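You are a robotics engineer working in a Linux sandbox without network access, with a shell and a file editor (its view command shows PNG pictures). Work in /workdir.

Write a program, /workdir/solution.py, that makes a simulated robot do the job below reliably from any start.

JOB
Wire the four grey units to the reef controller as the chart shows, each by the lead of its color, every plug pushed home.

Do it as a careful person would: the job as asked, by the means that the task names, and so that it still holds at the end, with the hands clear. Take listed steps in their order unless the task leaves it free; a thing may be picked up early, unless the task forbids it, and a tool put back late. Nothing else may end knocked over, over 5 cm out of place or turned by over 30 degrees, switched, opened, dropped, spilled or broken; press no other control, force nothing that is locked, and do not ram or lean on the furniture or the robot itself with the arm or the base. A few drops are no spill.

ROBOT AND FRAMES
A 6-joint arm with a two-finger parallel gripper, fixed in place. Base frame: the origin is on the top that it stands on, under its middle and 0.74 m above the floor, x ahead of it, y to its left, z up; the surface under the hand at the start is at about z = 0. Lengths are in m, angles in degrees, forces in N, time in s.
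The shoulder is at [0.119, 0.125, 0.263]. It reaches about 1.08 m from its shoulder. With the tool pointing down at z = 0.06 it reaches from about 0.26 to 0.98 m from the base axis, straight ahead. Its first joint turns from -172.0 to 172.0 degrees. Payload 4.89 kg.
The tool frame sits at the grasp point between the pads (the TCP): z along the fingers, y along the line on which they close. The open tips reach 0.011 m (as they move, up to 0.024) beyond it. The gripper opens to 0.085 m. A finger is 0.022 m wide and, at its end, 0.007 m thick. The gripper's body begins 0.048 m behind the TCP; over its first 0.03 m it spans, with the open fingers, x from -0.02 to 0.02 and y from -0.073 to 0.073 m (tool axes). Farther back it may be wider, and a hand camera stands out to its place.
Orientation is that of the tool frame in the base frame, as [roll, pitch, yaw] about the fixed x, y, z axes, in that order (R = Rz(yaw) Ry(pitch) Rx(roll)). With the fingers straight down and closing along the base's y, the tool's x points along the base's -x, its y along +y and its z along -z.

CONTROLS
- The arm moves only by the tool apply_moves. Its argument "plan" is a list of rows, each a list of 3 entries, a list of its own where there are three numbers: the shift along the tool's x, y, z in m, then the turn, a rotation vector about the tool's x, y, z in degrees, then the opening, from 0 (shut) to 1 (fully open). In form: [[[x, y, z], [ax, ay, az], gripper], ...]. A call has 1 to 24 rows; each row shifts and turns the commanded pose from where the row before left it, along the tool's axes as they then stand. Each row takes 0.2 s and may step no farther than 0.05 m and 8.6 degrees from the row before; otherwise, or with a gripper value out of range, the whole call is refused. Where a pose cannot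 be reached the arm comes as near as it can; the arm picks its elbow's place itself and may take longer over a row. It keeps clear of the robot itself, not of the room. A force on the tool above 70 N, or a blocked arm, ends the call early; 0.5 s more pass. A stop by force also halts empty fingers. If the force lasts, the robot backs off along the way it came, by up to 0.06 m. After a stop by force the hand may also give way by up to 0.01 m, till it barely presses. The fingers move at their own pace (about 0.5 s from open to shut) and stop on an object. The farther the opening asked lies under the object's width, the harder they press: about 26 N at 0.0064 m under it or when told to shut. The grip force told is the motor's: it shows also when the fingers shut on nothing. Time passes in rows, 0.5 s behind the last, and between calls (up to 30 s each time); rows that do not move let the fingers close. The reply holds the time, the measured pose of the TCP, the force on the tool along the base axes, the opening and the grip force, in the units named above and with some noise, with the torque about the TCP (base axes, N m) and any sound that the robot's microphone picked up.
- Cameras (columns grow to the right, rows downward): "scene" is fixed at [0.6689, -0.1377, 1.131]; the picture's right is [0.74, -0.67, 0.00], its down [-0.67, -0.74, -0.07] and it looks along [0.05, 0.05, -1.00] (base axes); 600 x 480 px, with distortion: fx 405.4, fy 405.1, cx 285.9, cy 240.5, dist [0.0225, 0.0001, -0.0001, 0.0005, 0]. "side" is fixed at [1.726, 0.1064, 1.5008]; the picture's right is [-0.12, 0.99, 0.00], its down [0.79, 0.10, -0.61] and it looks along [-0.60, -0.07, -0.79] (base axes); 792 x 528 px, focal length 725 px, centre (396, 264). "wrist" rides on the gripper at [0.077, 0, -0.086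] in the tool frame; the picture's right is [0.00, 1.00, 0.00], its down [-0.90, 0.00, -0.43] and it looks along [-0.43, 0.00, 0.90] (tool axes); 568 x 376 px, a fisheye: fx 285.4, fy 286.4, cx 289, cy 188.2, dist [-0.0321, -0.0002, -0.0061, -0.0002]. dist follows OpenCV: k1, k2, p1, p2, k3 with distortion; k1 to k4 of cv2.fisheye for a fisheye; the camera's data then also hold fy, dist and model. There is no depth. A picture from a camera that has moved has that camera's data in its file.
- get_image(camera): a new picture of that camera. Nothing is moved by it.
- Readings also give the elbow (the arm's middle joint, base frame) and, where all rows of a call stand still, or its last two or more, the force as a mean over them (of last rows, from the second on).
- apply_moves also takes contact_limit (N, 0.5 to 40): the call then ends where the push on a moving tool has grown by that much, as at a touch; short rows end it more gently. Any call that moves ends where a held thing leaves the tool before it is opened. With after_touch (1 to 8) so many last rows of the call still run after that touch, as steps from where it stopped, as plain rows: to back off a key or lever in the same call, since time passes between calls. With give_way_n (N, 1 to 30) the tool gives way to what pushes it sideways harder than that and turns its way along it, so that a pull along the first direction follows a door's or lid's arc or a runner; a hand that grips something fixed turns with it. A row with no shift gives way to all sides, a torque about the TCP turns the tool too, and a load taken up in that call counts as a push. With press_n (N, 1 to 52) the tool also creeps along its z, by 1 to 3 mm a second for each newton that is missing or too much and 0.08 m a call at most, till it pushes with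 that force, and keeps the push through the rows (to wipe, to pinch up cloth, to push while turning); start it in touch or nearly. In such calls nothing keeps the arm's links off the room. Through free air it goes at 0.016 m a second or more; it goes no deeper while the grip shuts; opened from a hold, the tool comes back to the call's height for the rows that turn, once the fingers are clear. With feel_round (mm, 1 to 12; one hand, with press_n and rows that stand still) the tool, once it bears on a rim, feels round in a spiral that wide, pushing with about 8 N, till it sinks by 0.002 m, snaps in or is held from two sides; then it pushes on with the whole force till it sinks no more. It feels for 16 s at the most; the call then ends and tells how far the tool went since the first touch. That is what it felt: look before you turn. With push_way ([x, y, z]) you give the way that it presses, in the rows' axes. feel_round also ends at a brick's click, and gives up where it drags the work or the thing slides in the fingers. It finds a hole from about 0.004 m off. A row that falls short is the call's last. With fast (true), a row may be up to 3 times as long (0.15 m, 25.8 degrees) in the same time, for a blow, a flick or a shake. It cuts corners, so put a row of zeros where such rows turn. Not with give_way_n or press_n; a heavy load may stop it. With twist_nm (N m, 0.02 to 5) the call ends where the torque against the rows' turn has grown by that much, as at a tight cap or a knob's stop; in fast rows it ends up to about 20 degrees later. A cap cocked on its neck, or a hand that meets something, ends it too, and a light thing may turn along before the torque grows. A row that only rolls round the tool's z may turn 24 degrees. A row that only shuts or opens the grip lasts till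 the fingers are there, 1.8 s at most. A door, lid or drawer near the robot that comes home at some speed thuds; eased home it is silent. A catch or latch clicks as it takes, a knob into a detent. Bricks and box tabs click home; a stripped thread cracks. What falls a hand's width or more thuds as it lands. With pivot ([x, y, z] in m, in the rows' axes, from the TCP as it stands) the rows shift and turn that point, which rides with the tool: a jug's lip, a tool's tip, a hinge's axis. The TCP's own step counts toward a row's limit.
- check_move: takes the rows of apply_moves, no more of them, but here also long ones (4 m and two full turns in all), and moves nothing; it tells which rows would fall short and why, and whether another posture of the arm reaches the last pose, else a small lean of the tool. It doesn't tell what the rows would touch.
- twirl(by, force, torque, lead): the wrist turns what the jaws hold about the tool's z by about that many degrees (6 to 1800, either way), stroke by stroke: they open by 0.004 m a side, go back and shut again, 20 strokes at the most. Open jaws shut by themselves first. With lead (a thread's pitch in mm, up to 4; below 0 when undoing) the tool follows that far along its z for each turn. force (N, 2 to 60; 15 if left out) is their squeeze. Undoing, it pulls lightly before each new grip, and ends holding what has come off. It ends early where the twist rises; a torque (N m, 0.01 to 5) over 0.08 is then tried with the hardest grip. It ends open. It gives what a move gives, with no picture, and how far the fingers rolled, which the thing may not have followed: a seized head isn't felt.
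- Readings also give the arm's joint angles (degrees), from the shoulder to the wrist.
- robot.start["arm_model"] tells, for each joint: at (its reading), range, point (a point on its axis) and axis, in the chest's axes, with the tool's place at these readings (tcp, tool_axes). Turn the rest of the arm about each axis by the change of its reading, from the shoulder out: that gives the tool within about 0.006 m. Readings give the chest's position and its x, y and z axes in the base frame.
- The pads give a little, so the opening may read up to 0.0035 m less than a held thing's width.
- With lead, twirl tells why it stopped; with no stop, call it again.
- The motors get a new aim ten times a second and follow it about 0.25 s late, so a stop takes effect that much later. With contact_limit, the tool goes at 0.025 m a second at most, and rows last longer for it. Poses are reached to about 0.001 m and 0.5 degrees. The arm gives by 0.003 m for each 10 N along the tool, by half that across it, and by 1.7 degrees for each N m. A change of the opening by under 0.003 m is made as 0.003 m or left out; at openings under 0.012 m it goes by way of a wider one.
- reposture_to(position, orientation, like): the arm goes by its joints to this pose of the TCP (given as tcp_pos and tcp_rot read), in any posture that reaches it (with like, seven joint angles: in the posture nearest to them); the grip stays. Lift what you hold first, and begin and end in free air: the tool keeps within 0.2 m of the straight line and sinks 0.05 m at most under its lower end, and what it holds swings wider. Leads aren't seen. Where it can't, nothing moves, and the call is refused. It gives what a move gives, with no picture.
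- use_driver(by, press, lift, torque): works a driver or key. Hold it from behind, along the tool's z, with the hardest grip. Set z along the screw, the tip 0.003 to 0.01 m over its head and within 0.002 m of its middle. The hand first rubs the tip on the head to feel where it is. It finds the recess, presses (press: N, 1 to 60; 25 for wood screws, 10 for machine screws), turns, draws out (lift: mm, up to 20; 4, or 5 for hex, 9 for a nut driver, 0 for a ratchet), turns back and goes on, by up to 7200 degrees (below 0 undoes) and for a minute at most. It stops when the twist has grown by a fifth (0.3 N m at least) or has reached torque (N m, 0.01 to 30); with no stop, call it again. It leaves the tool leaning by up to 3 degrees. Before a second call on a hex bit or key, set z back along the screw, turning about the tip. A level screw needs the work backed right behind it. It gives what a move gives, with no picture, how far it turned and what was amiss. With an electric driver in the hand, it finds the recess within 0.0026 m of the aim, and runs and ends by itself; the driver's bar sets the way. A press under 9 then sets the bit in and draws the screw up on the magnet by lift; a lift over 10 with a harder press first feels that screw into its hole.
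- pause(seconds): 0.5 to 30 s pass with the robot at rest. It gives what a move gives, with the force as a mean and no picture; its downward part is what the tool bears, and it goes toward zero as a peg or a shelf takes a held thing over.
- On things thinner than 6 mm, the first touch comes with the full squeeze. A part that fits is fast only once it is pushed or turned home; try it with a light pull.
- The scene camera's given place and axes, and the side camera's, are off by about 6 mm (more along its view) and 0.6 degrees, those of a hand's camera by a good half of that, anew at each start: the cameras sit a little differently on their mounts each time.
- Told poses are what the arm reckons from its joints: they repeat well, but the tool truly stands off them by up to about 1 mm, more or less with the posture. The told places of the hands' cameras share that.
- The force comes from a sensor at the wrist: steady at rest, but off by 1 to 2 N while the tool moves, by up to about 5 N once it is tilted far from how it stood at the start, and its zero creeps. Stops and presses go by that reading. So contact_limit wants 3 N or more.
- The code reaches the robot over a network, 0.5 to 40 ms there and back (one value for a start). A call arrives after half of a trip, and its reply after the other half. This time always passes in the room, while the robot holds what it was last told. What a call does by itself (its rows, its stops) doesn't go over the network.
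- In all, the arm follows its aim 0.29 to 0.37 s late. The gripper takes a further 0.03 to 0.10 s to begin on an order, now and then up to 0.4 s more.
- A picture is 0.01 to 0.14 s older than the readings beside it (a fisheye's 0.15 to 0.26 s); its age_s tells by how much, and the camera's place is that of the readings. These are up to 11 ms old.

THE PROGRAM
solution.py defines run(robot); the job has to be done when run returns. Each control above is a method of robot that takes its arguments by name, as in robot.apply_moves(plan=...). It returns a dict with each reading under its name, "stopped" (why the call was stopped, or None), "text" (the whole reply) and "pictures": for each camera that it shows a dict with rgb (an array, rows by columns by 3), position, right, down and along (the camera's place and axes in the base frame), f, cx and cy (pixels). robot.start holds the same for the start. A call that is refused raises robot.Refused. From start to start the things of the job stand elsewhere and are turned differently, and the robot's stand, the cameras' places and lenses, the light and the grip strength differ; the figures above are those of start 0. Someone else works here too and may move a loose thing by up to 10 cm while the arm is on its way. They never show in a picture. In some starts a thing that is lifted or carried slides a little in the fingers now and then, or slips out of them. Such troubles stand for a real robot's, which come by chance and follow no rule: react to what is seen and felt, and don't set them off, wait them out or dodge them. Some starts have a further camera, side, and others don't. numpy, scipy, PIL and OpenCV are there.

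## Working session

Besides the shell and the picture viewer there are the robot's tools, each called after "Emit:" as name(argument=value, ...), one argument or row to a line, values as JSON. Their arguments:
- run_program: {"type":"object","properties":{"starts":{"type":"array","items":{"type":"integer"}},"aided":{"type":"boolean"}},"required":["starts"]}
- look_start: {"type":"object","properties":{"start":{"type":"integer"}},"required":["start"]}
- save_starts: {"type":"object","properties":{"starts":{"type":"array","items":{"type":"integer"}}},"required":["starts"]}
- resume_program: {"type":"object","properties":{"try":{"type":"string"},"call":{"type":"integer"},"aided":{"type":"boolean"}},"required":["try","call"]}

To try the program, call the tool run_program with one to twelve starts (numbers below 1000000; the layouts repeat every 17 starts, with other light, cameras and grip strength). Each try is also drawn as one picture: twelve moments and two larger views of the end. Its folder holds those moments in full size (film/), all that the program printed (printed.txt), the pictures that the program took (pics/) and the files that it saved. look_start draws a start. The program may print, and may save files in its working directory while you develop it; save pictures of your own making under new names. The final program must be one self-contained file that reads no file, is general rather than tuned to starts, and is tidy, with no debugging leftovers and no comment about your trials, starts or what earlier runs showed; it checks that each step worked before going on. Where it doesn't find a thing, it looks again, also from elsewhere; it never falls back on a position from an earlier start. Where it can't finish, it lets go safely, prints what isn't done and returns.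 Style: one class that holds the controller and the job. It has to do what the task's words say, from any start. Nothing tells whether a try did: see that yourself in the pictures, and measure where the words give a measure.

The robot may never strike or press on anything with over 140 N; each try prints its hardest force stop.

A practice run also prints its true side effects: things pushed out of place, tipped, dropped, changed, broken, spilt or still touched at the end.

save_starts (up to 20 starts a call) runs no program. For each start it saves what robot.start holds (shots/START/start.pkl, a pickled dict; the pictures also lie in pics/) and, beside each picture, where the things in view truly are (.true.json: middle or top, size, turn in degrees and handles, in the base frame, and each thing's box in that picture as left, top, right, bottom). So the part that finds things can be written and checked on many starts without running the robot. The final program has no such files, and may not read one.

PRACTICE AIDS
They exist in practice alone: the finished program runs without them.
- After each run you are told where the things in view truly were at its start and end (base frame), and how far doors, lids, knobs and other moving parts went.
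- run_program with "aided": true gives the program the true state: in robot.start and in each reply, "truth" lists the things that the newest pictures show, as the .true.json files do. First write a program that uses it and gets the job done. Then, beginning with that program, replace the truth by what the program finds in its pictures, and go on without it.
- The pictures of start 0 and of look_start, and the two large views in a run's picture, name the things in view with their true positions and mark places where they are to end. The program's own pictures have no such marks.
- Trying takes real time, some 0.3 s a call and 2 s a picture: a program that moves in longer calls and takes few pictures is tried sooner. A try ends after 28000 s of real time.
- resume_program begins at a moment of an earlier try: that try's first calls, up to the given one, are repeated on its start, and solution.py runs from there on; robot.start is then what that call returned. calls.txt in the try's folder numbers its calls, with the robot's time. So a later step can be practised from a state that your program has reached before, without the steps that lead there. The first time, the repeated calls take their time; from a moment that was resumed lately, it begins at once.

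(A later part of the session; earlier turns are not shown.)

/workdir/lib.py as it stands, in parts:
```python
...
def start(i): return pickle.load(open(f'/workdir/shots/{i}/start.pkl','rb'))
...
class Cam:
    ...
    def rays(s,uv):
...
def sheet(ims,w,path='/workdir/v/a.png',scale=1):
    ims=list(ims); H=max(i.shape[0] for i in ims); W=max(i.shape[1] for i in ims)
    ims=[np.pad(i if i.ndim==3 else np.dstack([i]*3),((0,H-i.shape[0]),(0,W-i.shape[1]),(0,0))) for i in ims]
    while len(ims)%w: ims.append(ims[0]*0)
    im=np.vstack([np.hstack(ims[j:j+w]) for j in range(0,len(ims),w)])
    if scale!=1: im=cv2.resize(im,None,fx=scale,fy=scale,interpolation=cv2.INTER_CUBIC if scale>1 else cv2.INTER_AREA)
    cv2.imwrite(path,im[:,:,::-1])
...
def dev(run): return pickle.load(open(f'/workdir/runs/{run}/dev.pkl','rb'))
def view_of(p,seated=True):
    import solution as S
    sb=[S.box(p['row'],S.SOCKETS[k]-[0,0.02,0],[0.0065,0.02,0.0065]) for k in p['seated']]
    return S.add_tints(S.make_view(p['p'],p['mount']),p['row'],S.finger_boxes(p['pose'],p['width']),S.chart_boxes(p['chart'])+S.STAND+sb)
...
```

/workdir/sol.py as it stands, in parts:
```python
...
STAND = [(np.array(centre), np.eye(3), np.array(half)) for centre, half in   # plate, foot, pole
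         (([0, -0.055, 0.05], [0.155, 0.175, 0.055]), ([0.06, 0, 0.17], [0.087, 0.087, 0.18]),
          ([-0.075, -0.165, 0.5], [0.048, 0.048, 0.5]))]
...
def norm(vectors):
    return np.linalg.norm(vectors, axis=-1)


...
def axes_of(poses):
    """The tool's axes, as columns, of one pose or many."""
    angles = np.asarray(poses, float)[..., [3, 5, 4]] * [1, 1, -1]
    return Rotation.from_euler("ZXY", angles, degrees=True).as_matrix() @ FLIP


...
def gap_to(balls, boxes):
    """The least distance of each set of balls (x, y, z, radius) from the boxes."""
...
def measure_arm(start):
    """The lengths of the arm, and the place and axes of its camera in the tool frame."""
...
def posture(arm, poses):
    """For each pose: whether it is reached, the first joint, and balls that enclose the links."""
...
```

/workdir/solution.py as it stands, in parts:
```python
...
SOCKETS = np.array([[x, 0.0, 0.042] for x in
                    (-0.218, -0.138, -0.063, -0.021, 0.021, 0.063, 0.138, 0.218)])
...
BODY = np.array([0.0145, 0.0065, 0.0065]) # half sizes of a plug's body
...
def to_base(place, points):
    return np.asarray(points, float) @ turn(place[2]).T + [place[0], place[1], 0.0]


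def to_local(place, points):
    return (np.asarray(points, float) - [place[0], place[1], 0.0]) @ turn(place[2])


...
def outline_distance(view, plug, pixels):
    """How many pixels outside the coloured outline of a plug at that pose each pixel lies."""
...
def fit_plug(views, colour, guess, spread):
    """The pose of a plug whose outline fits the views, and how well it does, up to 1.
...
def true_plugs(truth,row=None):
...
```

```bash
cd /workdir; cat t10.py; cat t18.py; cat runs/011_start7/log.txt | cut -c1-220 | head -150
```

```text
from sol import *
import lib,pickle,re,collections
arm=measure_arm(lib.start(0)); D=pickle.load(open('runs/008_start0/chk.pkl','rb'))
Q=np.array([d[0] for d in D]); T=[d[1] for d in D]
print(collections.Counter(re.sub(r'short by.*','',t)[:90] for t in T))
P=posture(arm,Q); bad=np.array(['short by' in t for t in T])
mv=np.hstack([P.outer,P.hand]); g0=gap_to(mv,STAND[:1]); g1=gap_to(mv,STAND[1:])
d=lambda A,B:(norm(A[:,:,None,:3]-B[:,None,:,:3])-A[:,:,None,3]-B[:,None,:,3]).min((1,2))
g2=d(np.hstack([P.outer[:,17:],P.hand]),P.inner)
W=Q[:,:3]-0.242*axes_of(Q)[:,:,2]-arm.origin; rw=norm(W[:,:2])
g=np.minimum(g0,g1)
for i in np.argsort(-g):
    if bad[i] and g[i]>0.0 or (not bad[i] and g[i]<0.012): print(bad[i],Q[i].round(2),'plate %.3f ped %.3f arm %.3f rw %.3f'%(g0[i],g1[i],g2[i],rw[i]),re.findall(r'row (\d): the (.{12}).*?short by ([\d.]+)',T[i]))
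print('----')
ok=g>0.02
row3=np.array(['row 3' in t for t in T])
sel=ok&~row3
el=P.outer[:,0,:3]
im=np.full((600,1200,3),255,np.uint8)
lean=np.degrees(np.arctan2(((el-arm.origin)[:,:2]*np.c_[np.cos(np.radians(P.swing)),np.sin(np.radians(P.swing))]).sum(1),el[:,2]-0.263))
for i in np.flatnonzero(sel):
    cv2.circle(im,(int(700+P.swing[i]*4),int(380-lean[i]*4)),4,(255,0,0) if bad[i] else (0,150,0),-1)
for a in range(-150,90,30): cv2.putText(im,str(a),(700+a*4,590),0,0.5,0); im[:,700+a*4]=200
for a in range(-30,91,30): cv2.putText(im,str(a),(5,380-a*4),0,0.5,0); im[380-a*4]=200
s=lib.start(1)['pictures']['side']['rgb']; s2=lib.start(7)['pictures']['side']['rgb']
lib.sheet([im,np.hstack([s[:,100:700],s2[:,100:700]])],1)
print('====')
A=np.hstack([P.inner,P.outer,P.hand]); sel=ok&~row3&(rw<0.6); best=[]
for x in np.arange(-0.16,0.0,0.005):
  for y in np.arange(-0.24,-0.08,0.005):
    dd=(norm(A[sel][...,:2]-[x,y])-A[sel][...,3]).min(1)
    best.append((dd[~bad[sel]].min()-dd[bad[sel]].max(),x,y,dd[~bad[sel]].min(),dd[bad[sel]].max()))
print(np.array(sorted(best)[-4:]))
from solution import *
import lib
D=lib.dev('011_start7'); ims=[]; big=[]
for p in D['pics']:
    if 'sits_well' in p['tag']:
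        v=lib.view_of(p); sl=np.s_[130:290,245:335]; ims.append(np.vstack([v.rgb[sl],lib.tint_im(v)[sl]]))
        c,q=min(true_plugs(p['truth']),key=lambda a:norm(a[1][:3]-p['pose'][:3])); print(c,((q[:3]-p['pose'][:3])@axes_of(p['pose'])*1000).round(1),q[4],p['pose'][4].round(1))
    if 'inspect' in p['tag']: v=lib.view_of(p); big.append(np.vstack([v.rgb[70:230,120:450],lib.tint_im(v)[70:230,120:450]]))
lib.sheet([np.hstack(ims),np.hstack(big)],1,scale=1.8)
class Rb: pass
r=Rb(); D=lib.dev('011_start1'); r.start=D['start']; j=ReefWiring(r); j.row=D['row']; j.chart=D['chart']
g=backed_off(chart_grips(j.chart),0.07); P=posture(j.arm,g); print(g,j.clearance(g),P.reached,P.swing,gap_to(P.outer,STAND[2:]),gap_to(P.hand,chart_boxes(j.chart)))
   7.5 picture: pic 0 run/run/find_bench
  11.5 picture: pic 1 run/run/find_bench
  15.5 picture: pic 2 run/run/find_bench
  15.5 find_bench: 0.9058 [ 0.452  -0.3398 90.1486] 0.7847 [ 0.1751 -0.3763 96.4026]
  33.8 picture: pic 3 run/run/locate_sockets
  36.4 picture: pic 4 run/run/locate_sockets
  39.0 picture: pic 5 run/run/locate_sockets
  46.5 picture: pic 6 run/run/locate_sockets
  49.3 picture: pic 7 run/run/locate_sockets
  49.3 locate_sockets: [-1.8409  1.2083  0.5076 -0.2664 -0.8386  2.8397] [ 0.4498 -0.3398 89.9928] 36 0.0511
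  58.6 picture: pic 8 read_chart/look_at_chart
  58.6 look_at_chart: 0.7707 [ 0.1761 -0.3773 96.4026] [ 0.001 -0.001  0.   ]
  58.6 read_chart: ((0, 1, 2, 3), (0, 1, 2, 3), (1, 3, 0, 2)) [2.     0.8205 0.5081]
  66.4 picture: pic 9 wire_one_plug/choose_plug
  66.4 choose_plug: blue [0.4094 0.0942 0.0066] -20 [0.1535] 0.1535
  66.4 choose_plug: blue [0.3584 0.1123 0.0066] -19 [0.1489] 0.1489
  66.4 choose_plug: yellow [0.2981 0.0068 0.0066] -3 [1.6123] 2.6123
  66.4 choose_plug: yellow [ 0.4378 -0.0018  0.0066] -4 [0.1461] 1.1461
  69.4 picture: pic 10 wire_one_plug/measure_plug
  72.0 picture: pic 11 wire_one_plug/measure_plug
  72.0 measure_plug: blue [0.3588 0.1116 0.008 ] [161.0452   0.9784   0.    ] 0.9354 0.0
  78.7 pick: blue [0. 8. 0.] [ 0.2213 -0.3257 -0.2954] [ 1.9037  0.     20.3552] 0.0133 [0.3 0.1 0.5]
 101.4 picture: pic 12 plug_in/sits_well
 101.4 sits_well: [-1.8183 -0.2164  0.0186] [ 0.1976 -7.6787  0.    ] 0.9415 0.0129
 104.3 push_home: 12.8 [-1.8    -0.3002 -0.1   ] [-0.01  0.06  0.04]
 105.6 push_home: 10.9 [-2.5997 -2.2003 -1.1   ] [-0.06  0.09  0.08]
 106.8 push_home: 9.7 [-3.6992 -6.6005 -0.8   ] [-0.13  0.05  0.1 ]
 108.0 push_home: 7.1 [-3.2993 -5.7004 -1.2   ] [-0.12  0.1   0.1 ]
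 109.2 push_home: 6.1 [-4.3988 -9.3006 -2.    ] [-0.29  0.12  0.12]
 110.4 push_home: 5.0 [ -3.5982 -14.5005  -3.3   ] [-0.34  0.07  0.09]
 111.6 push_home: 4.3 [ -4.4976 -18.9006  -4.8   ] [-0.48    0.1399  0.14  ]
 112.8 push_home: 3.6 [ -4.5969 -24.5006  -5.8   ] [-0.6     0.1499  0.13  ]
 114.0 apply: None ['heard: snap'] [   0.4688   -0.4779    0.0627 -179.8885    6.6       0.0993] [22.1, -3.8, -4.7]
 114.0 push_home: -0.2 [ -4.4973 -21.6006  -4.9   ] [-0.5     0.0699  0.08  ]
 121.3 picture: pic 13 wire_one_plug/choose_plug
 121.3 choose_plug: blue [ 0.0585 -0.0631  0.007 ] -46 [0.1228] 0.1228
 124.6 picture: pic 14 wire_one_plug/measure_plug
 127.0 picture: pic 15 wire_one_plug/measure_plug
 127.0 measure_plug: blue [ 0.0584 -0.0636  0.0073] [134.2643   1.0047   0.    ] 0.948 0.0
 133.8 pick: blue [0. 8. 0.] [ 0.3934  0.1532 -0.3954] [ 1.6113 -0.     20.3457] 0.0129 [-0.6  0.   0.7]
 138.6 picture: pic 16 plug_in/sits_well
 138.6 sits_well: [-2.1553  1.1365  0.1336] [ 1.0239 -3.7308  0.    ] 0.8294 0.0133
 141.7 push_home: 13.3 [-0.1 -0.2 -0.7] [0.02 0.   0.  ]
 142.9 push_home: 10.9 [-0.1997 -2.6    -1.    ] [-0.02 -0.02  0.  ]
 144.1 push_home: 8.6 [ 0.8005 -3.7999 -0.5   ] [-0.01  0.02 -0.02]
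 145.3 push_home: 6.5 [-0.1993 -5.2    -0.8   ] [-0.11  0.04  0.01]
 146.5 push_home: 5.1 [ 0.001 -7.9   -1.   ] [-0.23  0.05  0.  ]
 147.7 push_home: 3.0 [ 0.6012 -9.4999 -0.8   ] [-0.21  0.05 -0.01]
 149.0 apply: None ['heard: snap'] [   0.4695   -0.2771    0.0623 -179.6134    7.7      -0.0991] [8.9, 0.9, -0.4]
 149.0 push_home: 0.7 [ 0.9012 -9.0999 -0.6   ] [-0.26  0.04 -0.02]
 157.0 picture: pic 17 wire_one_plug/choose_plug
 157.0 choose_plug: yellow [ 0.4381 -0.0021  0.0072] -4 [0.0987] 0.0987
 157.0 choose_plug: yellow [0.2985 0.0069 0.007 ] -2 [0.9683] 0.9683
 159.6 picture: pic 18 wire_one_plug/measure_plug
 162.0 picture: pic 19 wire_one_plug/measure_plug
 162.0 measure_plug: yellow [ 0.4382 -0.0024  0.0077] [176.1887   2.0391   0.    ] 0.9291 0.0
 168.8 pick: yellow [0. 8. 0.] [-0.0737 -0.4191  0.4046] [ 1.476   0.     21.0169] 0.0133 [-0.3  0.3  0.6]
 190.1 picture: pic 20 plug_in/sits_well
 190.1 sits_well: [-1.0092  0.6835  0.5043] [ 1.464  -1.9528  0.    ] 0.7214 0.0129
 193.1 push_home: 8.7 [-0.2997 -2.3    -3.3   ] [-0.15  0.09  0.02]
 194.3 push_home: 7.8 [-1.6993 -5.6002 -4.1   ] [-0.26  0.02  0.04]
 195.5 push_home: 6.5 [ 0.1012 -9.5    -5.5   ] [-0.31  0.02  0.  ]
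 196.7 push_home: 5.4 [  0.602  -16.1999  -6.2   ] [-0.48    0.0099 -0.01  ]
 197.9 push_home: 4.4 [  0.1026 -20.3     -7.6   ] [-0.62    0.0199  0.    ]
 199.2 push_home: 3.8 [  0.2032 -25.3     -6.5   ] [-0.7     0.0699  0.01  ]
 200.4 apply: None ['heard: snap'] [   0.4694   -0.1219    0.0625 -179.7777    6.4       0.1988] [24.2, 1.2, -6.3]
 200.4 push_home: 0.7 [  0.903  -23.8999  -6.7   ] [-0.75   -0.0101 -0.03  ]
 207.4 picture: pic 21 wire_one_plug/choose_plug
 207.4 choose_plug: yellow [ 0.0882 -0.0881  0.0072] 13 [0.1003] 0.1003
 210.2 picture: pic 22 wire_one_plug/measure_plug
 212.6 picture: pic 23 wire_one_plug/measure_plug
 212.6 measure_plug: yellow [ 0.0883 -0.0886  0.0085] [192.7018  -0.0483   0.    ] 0.936 0.0
 219.4 pick: yellow [0. 8. 0.] [-0.2705 -0.1595  0.8046] [ 1.2562  0.     21.3688] 0.0129 [-0.1 -0.5  3. ]
 223.9 picture: pic 24 plug_in/sits_well
 223.9 sits_well: [-1.1741  1.125   0.3681] [ 2.6404 -1.8957  0.    ] 0.606 0.0129
 226.9 push_home: 8.6 [-1.9997 -2.1003 -0.8   ] [-0.03 -0.01  0.02]
 228.1 push_home: 7.2 [-2.2994 -4.5003 -1.2   ] [-0.14  0.09  0.06]
 229.3 push_home: 5.6 [-3.9989 -8.4005 -1.1   ] [-0.21  0.1   0.09]
 230.6 push_home: 4.3 [ -2.7985 -11.7004  -1.8   ] [-0.34  0.11  0.07]
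 231.8 apply: None ['heard: snap'] [  0.4698  -0.3192   0.0633 180.       7.1     -0.    ] [11.3, -2.9, -2.1]
 231.8 push_home: 1.4 [ -3.3986 -10.8004  -2.1   ] [-0.29  0.12  0.06]
 239.9 picture: pic 25 wire_one_plug/choose_plug
 245.7 picture: pic 26 wire_one_plug/choose_plug
 245.7 choose_plug: red [-0.5032  0.0344  0.0066] 3 [0.8724] 1.8724
 245.7 choose_plug: red [-0.3632  0.0378  0.0067] 1 [0.1435] 1.1435
 245.7 choose_plug: green [-0.3445  0.2443  0.0066] -29 [1.3238] 1.3238
 245.7 choose_plug: green [-0.2972  0.2182  0.0066] -29 [2.6107] 2.6107
 249.5 picture: pic 27 wire_one_plug/measure_plug
 252.9 picture: pic 28 wire_one_plug/measure_plug
 252.9 measure_plug: red [-0.3628  0.0377  0.007 ] [181.1816   0.951    0.    ] 0.9477 0.0
 259.8 pick: red [0. 8. 0.] [-0.4363 -0.4424  0.3046] [ 1.0462  0.     20.962 ] 0.0129 [-0.5  0.2  0.6]
 281.6 picture: pic 29 plug_in/sits_well
 281.6 sits_well: [-1.6956  0.9576  0.2577] [ 1.2236 -4.5843  0.    ] 0.8201 0.0129
 284.6 push_home: 12.9 [-0.3 -0.1 -1. ] [-0.01 -0.05 -0.03]
 285.8 push_home: 11.0 [-0.9999 -1.0001 -1.2   ] [-0.1   0.06  0.04]
 287.0 push_home: 8.5 [-1.9997 -2.2003 -0.6   ] [-0.1   0.03  0.04]
 288.2 push_home: 6.5 [-1.5994 -4.4002 -1.1   ] [-0.08  0.1   0.06]
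 289.5 push_home: 5.0 [-0.599  -7.6001 -1.6   ] [-0.23  0.05  0.02]
 290.7 push_home: 2.6 [-0.1991 -7.5    -2.    ] [-0.21  0.04  0.01]
 291.9 apply: None ['heard: snap'] [   0.4683   -0.3609    0.0624 -179.9861    8.        0.099 ] [8.8, -0.8, -1.7]
 291.9 push_home: -0.0 [-0.499  -8.3001 -2.    ] [-0.26 -0.04 -0.03]
 298.7 picture: pic 30 wire_one_plug/choose_plug
 298.7 choose_plug: red [-0.2249 -0.0841  0.007 ] 18 [0.1096] 1.1096
 301.7 picture: pic 31 wire_one_plug/measure_plug
 304.2 picture: pic 32 wire_one_plug/measure_plug
 304.2 measure_plug: red [-0.2245 -0.0842  0.0069] [197.5828   0.5068   0.    ] 0.9486 0.0
 311.0 pick: red [0. 8. 0.] [-0.5497 -0.029  -0.2954] [ 0.9797 -0.     20.3413] 0.0129 [-0.4  0.   0.9]
 315.3 picture: pic 33 plug_in/sits_well
 315.3 sits_well: [-1.7187  0.9923  0.3039] [ 1.232  -4.3837  0.    ] 0.904 0.0129
 318.4 push_home: 13.0 [-0.1  0.2 -0.2] [ 0.   -0.01 -0.01]
 319.6 push_home: 11.4 [-1.3997 -2.3002 -1.2   ] [-0.08  0.04  0.04]
 320.8 push_home: 10.0 [-2.0993 -5.2003 -1.2   ] [-0.16  0.13  0.09]
 322.0 push_home: 7.7 [-1.0993 -5.4001 -1.1   ] [-0.12  0.04  0.03]
 323.3 push_home: 6.3 [-0.9988 -9.4001 -1.1   ] [-0.23  0.04  0.03]
 324.5 push_home: 5.2 [ -0.9982 -14.5001  -1.3   ] [-0.32  0.02  0.03]
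 325.7 push_home: 4.2 [ -2.9976 -18.6004  -2.5   ] [-0.4     0.0199  0.07  ]
 326.9 apply: None ['heard: snap'] [   0.469    -0.5582    0.0627 -179.8878    7.        0.0993] [16.4, -2.8, -1.4]
 326.9 push_home: 0.9 [ -2.798  -16.2004  -1.6   ] [-0.37  0.07  0.08]
 334.4 picture: pic 34 wire_one_plug/choose_plug
 334.4 choose_plug: green [-0.3448  0.2447  0.0065] -29 [1.3438] 2.3438
 334.4 choose_plug: green [-0.2974  0.2186  0.0065] -29 [2.6296] 3.6296
 337.3 picture: pic 35 wire_one_plug/measure_plug
 339.8 picture: pic 36 wire_one_plug/measure_plug
 339.8 measure_plug: green [-0.3441  0.2441  0.0069] [150.7404   0.4272   0.    ] 0.9511 0.0
 346.6 pick: green [ 0. 14. -6.] [ 0.0934  0.7331 -0.1329] [ 0.9324 -0.     23.284 ] 0.0133 [ 0.4 -0.7  1.2]
 372.9 picture: pic 37 plug_in/sits_well
 372.9 sits_well: [-0.8778  1.1119  0.464 ] [ 2.5703 -1.2179  0.    ] 0.5968 0.0129
 372.9 wire_all: SETBACK the plug sits badly in the fingers
 378.5 apply: stopped in row 3: the force on the tool changed by as much as was asked; the commanded pose now lies on the row's line, as far along as the tool got [] [   0.5413   -0.4174    0.0296 -179.9249   14.4      -
 383.7 picture: pic 38 wire_one_plug/choose_plug
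 383.7 choose_plug: green [-0.0756 -0.0809  0.0071] 22 [0.1039] 1.1039
 383.7 choose_plug: green [ 0.1437 -0.064   0.0067] -42 [0.1528] 1.1528
 386.6 picture: pic 39 wire_one_plug/measure_plug
 389.2 picture: pic 40 wire_one_plug/measure_plug
 389.2 measure_plug: green [-0.0758 -0.0811  0.0099] [200.8275 -11.3408   0.    ] 0.9515 0.0
 396.3 pick: green [0. 8. 0.] [-0.1655  0.658   0.2317] [ 0.65   -0.     17.8842] 0.0129 [0.1 0.  1. ]
 417.3 picture: pic 41 plug_in/sits_well
 417.3 sits_well: [-2.1218  2.5617  0.2294] [ 1.5239 -3.7239  0.    ] 0.2744 0.0129
 417.3 wire_all: SETBACK the plug sits badly in the fingers
 428.5 picture: pic 42 wire_one_plug/choose_plug
 428.5 choose_plug: green [-0.0769 -0.0805  0.007 ] 23 [0.1098] 4.1098
 428.5 choose_plug: green [ 0.1363 -0.0578  0.0068] -39 [0.1492] 2.1492
 431.8 picture: pic 43 wire_one_plug/measure_plug
 434.2 picture: pic 44 wire_one_plug/measure_plug
 434.2 measure_plug: green [ 0.1361 -0.0581  0.008 ] [142.0114   1.6662   0.    ] 0.9418 0.0
 441.1 pick: green [0. 8. 0.] [0.2639 0.1875 0.7046] [ 1.3817 -0.     21.4239] 0.0129 [ 0.1 -0.1  0. ]
 462.6 picture: pic 45 plug_in/sits_well
 462.6 sits_well: [-2.2396  0.69    0.0913] [ 1.362  -3.3181  0.    ] 0.7275 0.0129
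 465.7 push_home: 8.8 [ 0.1004 -3.1    -1.3   ] [-0.04  0.07  0.  ]
 466.9 push_home: 6.4 [ 0.9007 -5.1999 -2.6   ] [-0.05  0.07 -0.02]
```

View /workdir/start0/pics/000_scene.png

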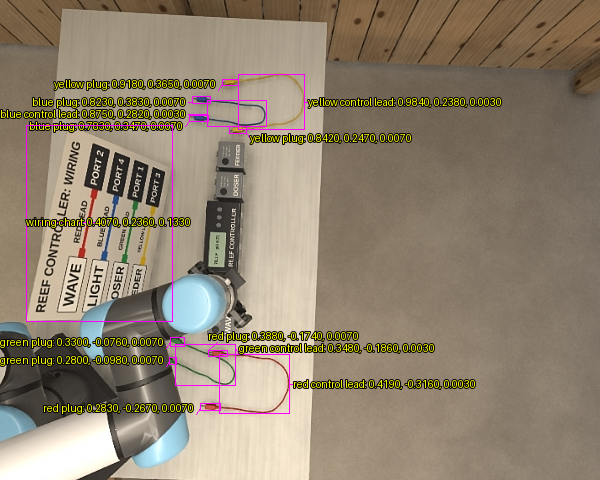

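View /workdir/start0/pics/000_side.png

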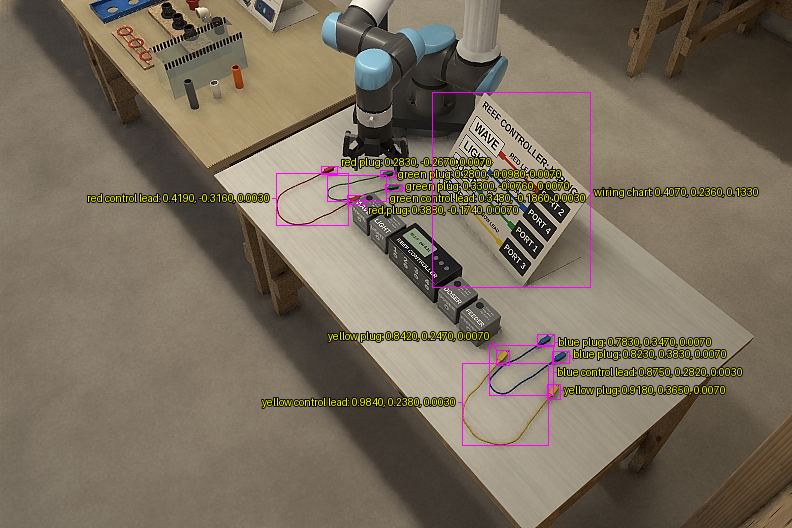

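```bash
cd /workdir && cat > t19.py <<'E'
from sol import *
import lib,pickle,re
arm=measure_arm(lib.start(0)); D=pickle.load(open('runs/008_start0/chk.pkl','rb'))
Q=np.array([d[0] for d in D]); T=[d[1] for d in D]
P=posture(arm,Q); bad=np.array(['short by' in t for t in T])
mv=np.hstack([P.outer,P.hand]); g=gap_to(mv,STAND[:2])
W=Q[:,:3]-0.242*axes_of(Q)[:,:,2]-arm.origin; rw=norm(W[:,:2])
row3=np.array(['row 3' in t for t in T])
A=np.hstack([P.inner,P.outer,P.hand]); sel=(g>0.02)&~row3&(rw<0.6)
print(sel.sum(),bad[sel].sum())
for c in ([-0.075,-0.165],):
    dd=(norm(A[sel][...,:2]-c)-A[sel][...,3]); k=dd.argmin(1); dd=dd.min(1)
    for i in np.argsort(dd)[:70]:
        if dd[i]>-0.03: print(bad[sel][i],round(dd[i],3),k[i],A[sel][i,k[i]].round(3),P.swing[sel][i].round(0))
for i in (0,1,3,7,8): s=lib.start(i); print(i,s['chest position'],measure_arm(s).origin, s['joint angles'])
lib.sheet([lib.start(i)['pictures']['scene']['rgb'] for i in (1,3,7,8)],2,scale=0.8)
E
python t19.py
```

```text
313 31
True -0.03 23 [-0.106 -0.151  0.624  0.064] 42.0
True -0.019 29 [-0.085 -0.143  0.576  0.043] 47.0
True -0.019 23 [-0.05  -0.127  0.653  0.064] 49.0
True -0.015 39 [-0.058 -0.143  0.511  0.043] -132.0
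True -0.01 37 [-0.046 -0.181  0.747  0.043] -122.0
True -0.005 23 [-0.016 -0.172  0.644  0.064] -114.0
True -0.004 23 [-0.015 -0.162  0.649  0.064] -115.0
True -0.001 40 [-0.047 -0.197  0.511  0.044] -116.0
True -0.001 23 [-0.029 -0.121  0.66   0.064] 54.0
True 0.001 36 [-0.047 -0.198  0.555  0.043] -120.0
True 0.003 40 [-0.029 -0.175  0.756  0.044] -114.0
True 0.003 40 [-0.062 -0.21   0.35   0.044] -118.0
True 0.003 23 [-0.013 -0.191  0.636  0.064] -111.0
True 0.005 39 [-0.047 -0.126  0.509  0.043] -133.0
True 0.006 31 [-0.028 -0.18   0.562  0.043] -118.0
True 0.006 40 [-0.028 -0.148  0.489  0.044] -117.0
True 0.007 23 [-0.046 -0.1    0.662  0.064] 43.0
True 0.01 23 [-0.018 -0.117  0.664  0.064] 56.0
True 0.014 40 [-0.038 -0.209  0.347  0.044] -112.0
True 0.014 23 [ 0.001 -0.146  0.658  0.064] -112.0
True 0.015 23 [ 0.001 -0.145  0.658  0.064] -112.0
False 0.017 23 [-0.057 -0.086  0.663  0.064] 36.0
False 0.019 23 [-0.113 -0.092  0.64   0.064] 28.0
True 0.019 23 [ 0.007 -0.153  0.656  0.064] -109.0
True 0.02 35 [-0.015 -0.183  0.469  0.043] -114.0
False 0.021 23 [ 0.002 -0.201  0.633  0.064] -106.0
False 0.022 23 [ 0.011 -0.154  0.656  0.064] -108.0
False 0.026 23 [ 0.014 -0.175  0.648  0.064] -105.0
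False 0.026 23 [-0.111 -0.082  0.643  0.064] 26.0
True 0.027 36 [-0.006 -0.178  0.551  0.043] -113.0
False 0.028 23 [ 0.017 -0.159  0.655  0.064] -105.0
False 0.034 23 [-0.032 -0.077  0.671  0.064] 40.0
True 0.035 40 [-0.023 -0.225  0.751  0.044] -108.0
False 0.036 23 [-0.061 -0.066  0.665  0.064] 29.0
False 0.038 23 [ 0.025 -0.15   0.659  0.064] -103.0
True 0.038 36 [ 0.004 -0.183  0.726  0.043] -109.0
True 0.039 34 [ 0.002 -0.194  0.46   0.043] -109.0
False 0.04 23 [ 0.021 -0.204  0.634  0.064] -101.0
False 0.042 23 [-0.139 -0.08   0.63   0.064] 22.0
True 0.045 30 [-0.108 -0.083  0.562  0.043] 29.0
True 0.047 40 [-0.015 -0.096  0.755  0.044] -123.0
False 0.047 23 [-0.171 -0.109  0.603  0.064] 25.0
False 0.048 23 [-0.01  -0.074  0.676  0.064] 47.0
False 0.048 33 [ 0.012 -0.191  0.52   0.043] -106.0
False 0.048 40 [ 0.006 -0.122  0.759  0.044] -109.0
False 0.049 23 [-0.122 -0.062  0.642  0.064] 19.0
False 0.05 40 [ 0.015 -0.193  0.508  0.044] -100.0
False 0.05 35 [ 0.016 -0.187  0.735  0.043] -105.0
False 0.051 23 [-0.008 -0.071  0.677  0.064] 46.0
False 0.052 23 [-0.084 -0.049  0.66   0.064] 19.0
False 0.053 23 [ 0.04  -0.185  0.645  0.064] -96.0
False 0.055 23 [ 0.044 -0.177  0.649  0.064] -95.0
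False 0.056 23 [ 0.045 -0.161  0.656  0.064] -95.0
False 0.056 23 [-0.159 -0.078  0.619  0.064] 20.0
False 0.057 40 [ 0.017 -0.123  0.76   0.044] -104.0
False 0.058 40 [-0.002 -0.236  0.511  0.044] -102.0
False 0.058 23 [ 0.047 -0.17   0.652  0.064] -94.0
False 0.059 40 [ 0.015 -0.115  0.747  0.044] -106.0
False 0.06 40 [ 0.029 -0.157  0.753  0.044] -97.0
False 0.06 40 [ 0.016 -0.216  0.756  0.044] -99.0
False 0.061 40 [ 0.029 -0.176  0.74   0.044] -96.0
False 0.062 37 [ 0.023 -0.2    0.743  0.043] -102.0
False 0.064 23 [ 0.044 -0.212  0.631  0.064] -94.0
False 0.065 40 [ 0.033 -0.179  0.505  0.044] -95.0
False 0.065 40 [ 0.028 -0.201  0.754  0.044] -96.0
False 0.066 37 [ 0.03  -0.192  0.744  0.043] -101.0
False 0.067 34 [ 0.035 -0.174  0.579  0.043] -101.0
False 0.068 40 [ 0.034 -0.19   0.755  0.044] -95.0
0 [0.0, 0.0001, 0.2631] [0.06   0.0001 0.2631] [-25.5, 2.2, 0.0, 108.4, 110.7, 90.0, -25.5]
1 [-0.0, -0.0, 0.2632] [0.06   0.     0.2632] [12.8, 10.5, 0.0, 89.0, 99.5, 90.0, 12.8]
3 [-0.0, -0.0001, 0.2632] [ 0.06   -0.0001  0.2632] [-13.7, -7.5, 0.0, 120.4, 113.0, 89.9, -13.6]
7 [-0.0001, -0.0001, 0.2632] [ 0.0599 -0.0001  0.2632] [-55.1, 9.6, 0.0, 100.4, 109.9, 90.0, -55.1]
8 [-0.0021, 0.0003, 0.2631] [0.0579 0.0003 0.2631] [-21.5, -4.6, 0.0, 107.9, 103.3, 90.0, -21.5]
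```

View /workdir/v/a.png

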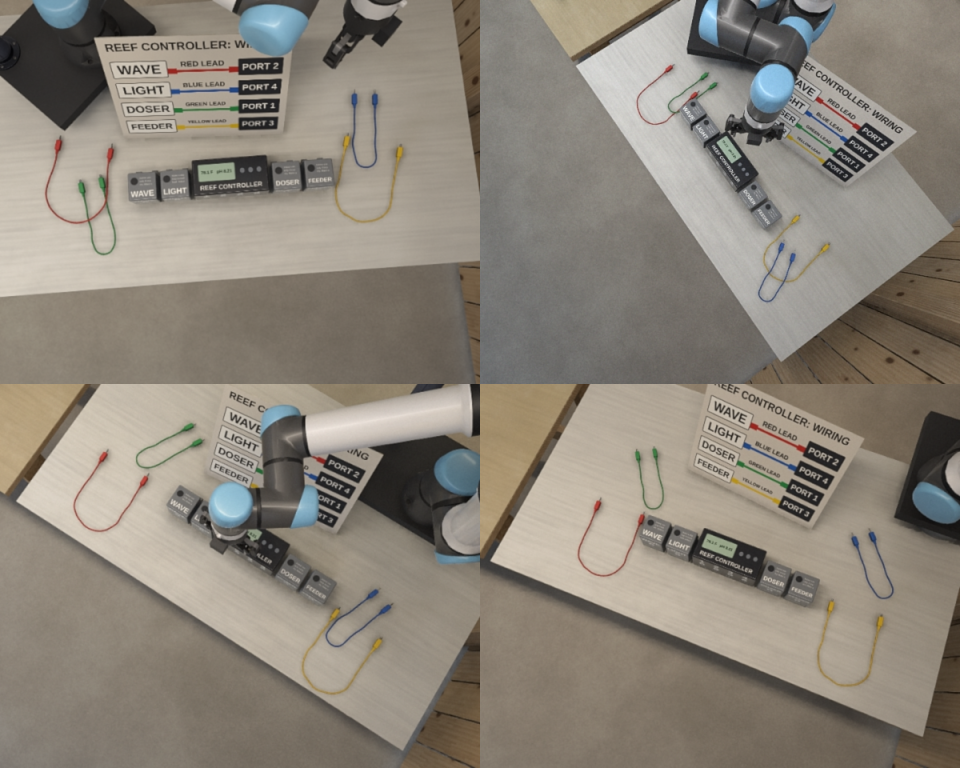

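```bash
cd /workdir && cat > t18.py <<'E'
from solution import *
import lib
D=lib.dev('011_start7'); ims=[]; big=[]
for p in D['pics']:
    if 'sits_well' in p['tag']:
        v=lib.view_of(p); sl=np.s_[130:290,250:330]
        c,q=min(true_plugs(p['truth']),key=lambda a:norm(a[1][:3]-p['pose'][:3])); print(c,((q[:3]-p['pose'][:3])@axes_of(p['pose'])*1000).round(1),q[4],p['pose'][4].round(1))
        im=cv2.resize((255*(v.rgb[sl]/255)**0.7).astype(np.uint8),None,fx=3,fy=3,interpolation=cv2.INTER_CUBIC)
        px=np.dstack(np.meshgrid(250+(np.arange(240)-1)/3,130+(np.arange(480)-1)/3))
        d=outline_distance(v,q,px.reshape(-1,2)).reshape(480,240)
        im[(np.abs(d)<0.17)]=255
        ims.append(im)
lib.sheet(ims[:10],5)
E
python t18.py
```

```text
blue [ 2.1 -0.4 20.3] 0.0 7.7
blue [ 1.5  0.1 20.1] 0.0 8.6
yellow [ 2.6 -0.2 22.1] -7.0 7.9
yellow [ 2.2  0.1 21.6] 0.0 7.9
red [ 1.7 -0.  21.2] 0.0 8.1
red [ 1.8 -0.2 19.9] 0.0 8.2
green [ 2.  -0.2 23.9] -2.0 14.2
green [ 0.9  0.4 18.7] 1.0 7.8
green [ 1.7  0.2 21.4] -3.0 8.2
green [ 1.2  0.2 19. ] 1.0 8.3
green [ 1.9  0.3 18.3] -2.0 20.4
```

View /workdir/v/a.png

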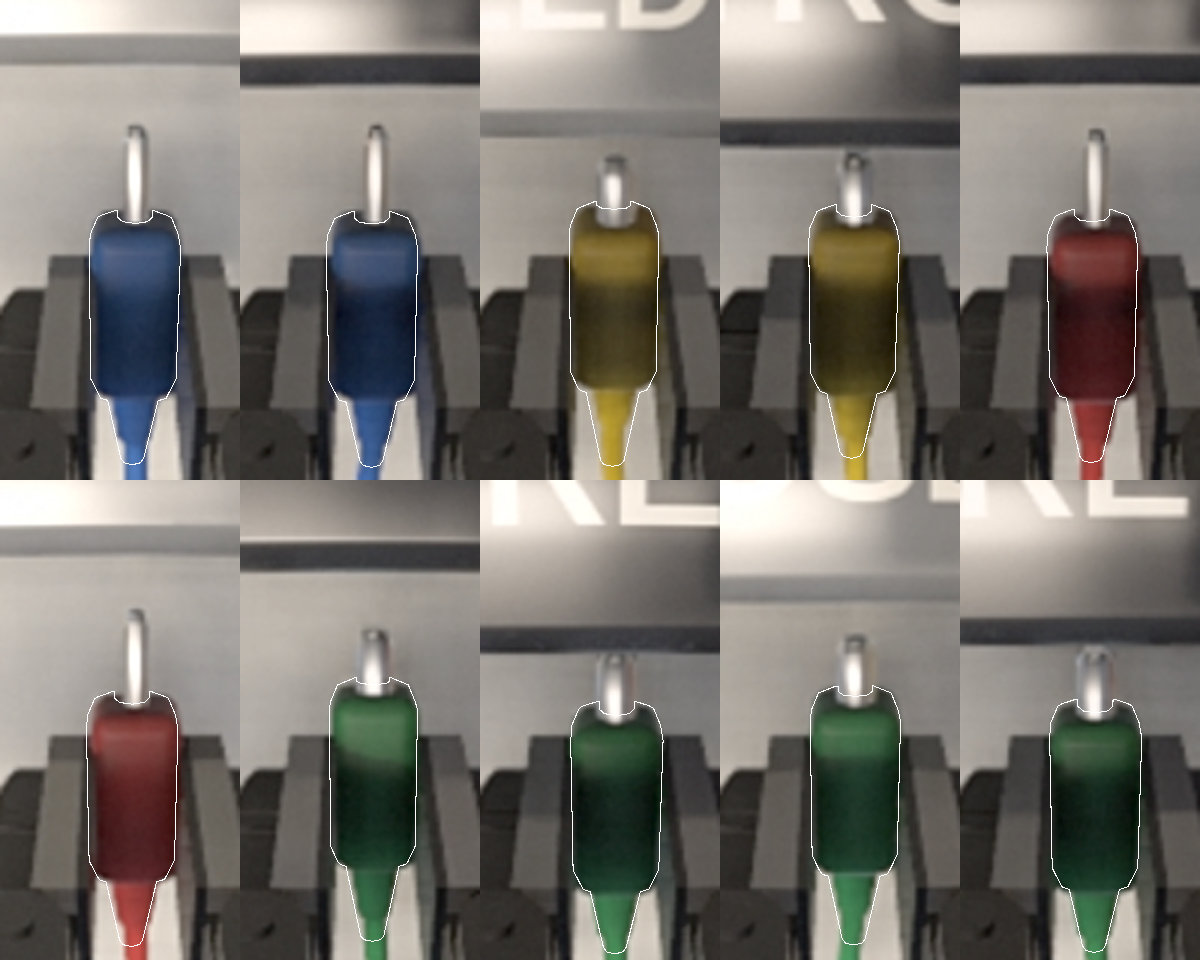

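```bash
cd /workdir && cat > t20.py <<'E'
from solution import *
import lib
D=lib.dev('011_start7'); ims=[]
for p in D['pics']:
    if 'inspect' in p['tag']:
        v=lib.view_of(p); row=p['row']; sl=np.s_[90:200,150:430]
        im=cv2.resize(v.rgb[sl],None,fx=4,fy=4,interpolation=cv2.INTER_CUBIC)
        px=np.dstack(np.meshgrid(150+(np.arange(1120)-1.5)/4,90+(np.arange(440)-1.5)/4))
        level=to_local(row,v.origin+v.rays*((0.042-v.origin[2])/v.rays[...,2:]))
        print(to_local(row,v.origin))
        v.known&=level[...,1]<-0.004
        for s,c in p['seated'].items():
            seat=np.r_[to_base(row, SOCKETS[s] - [0, BODY[0], 0]), row[2] + 90, 0, 0]
            if abs(to_local(row,v.origin)[0]-SOCKETS[s,0])>0.09: continue
            q=min(true_plugs(p['truth']),key=lambda a:norm(a[1][:3]-seat[:3]))[1]
            plug,score=fit_plug([v],c,seat,[0.004,0.001,0,2,0,0])
            print(s,c,(to_local(row,q[:3])-to_local(row,seat[:3]))*1000,(to_local(row,plug[:3])-to_local(row,seat[:3]))*1000,score)
            d=outline_distance(v,seat,px.reshape(-1,2)).reshape(440,1120)
            im[(np.abs(d)<0.13)]=255
        ims.append(im)
lib.sheet(ims[:2],1)
E
python t20.py
```

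```text
[-0.172 -0.024  0.242]
1 blue [-0.2403  0.2706  0.    ] [ 0.0765 -0.9263  0.    ] 0.9359808013684614
0 red [-0.2402 -0.7395  0.    ] [-0.3618 -1.3751  0.    ] 0.9376095577534624
[-0.0018 -0.0233  0.2427]
5 blue [-0.2402 -0.704   0.    ] [-0.2281 -0.9524  0.    ] 0.9340240680435686
4 yellow [-0.2402 -0.4593 -0.0044] [-0.0644 -1.8986  0.    ] 0.9359656236996732
3 red [-0.2054  0.286   0.0349] [-0.0763 -0.9831  0.    ] 0.9451637944248547
2 green [-0.2403  0.53   -0.0044] [-0.7574 -0.6196  0.    ] 0.9260153763465268
[ 0.1677 -0.0247  0.2435]
7 yellow [-0.2402 -0.4345 -1.0087] [-0.435  -1.3673  0.    ] 0.9311042276582496
6 green [-0.2359 -0.4446 -0.0044] [-0.8518 -0.8171  0.    ] 0.9396593503470444
```

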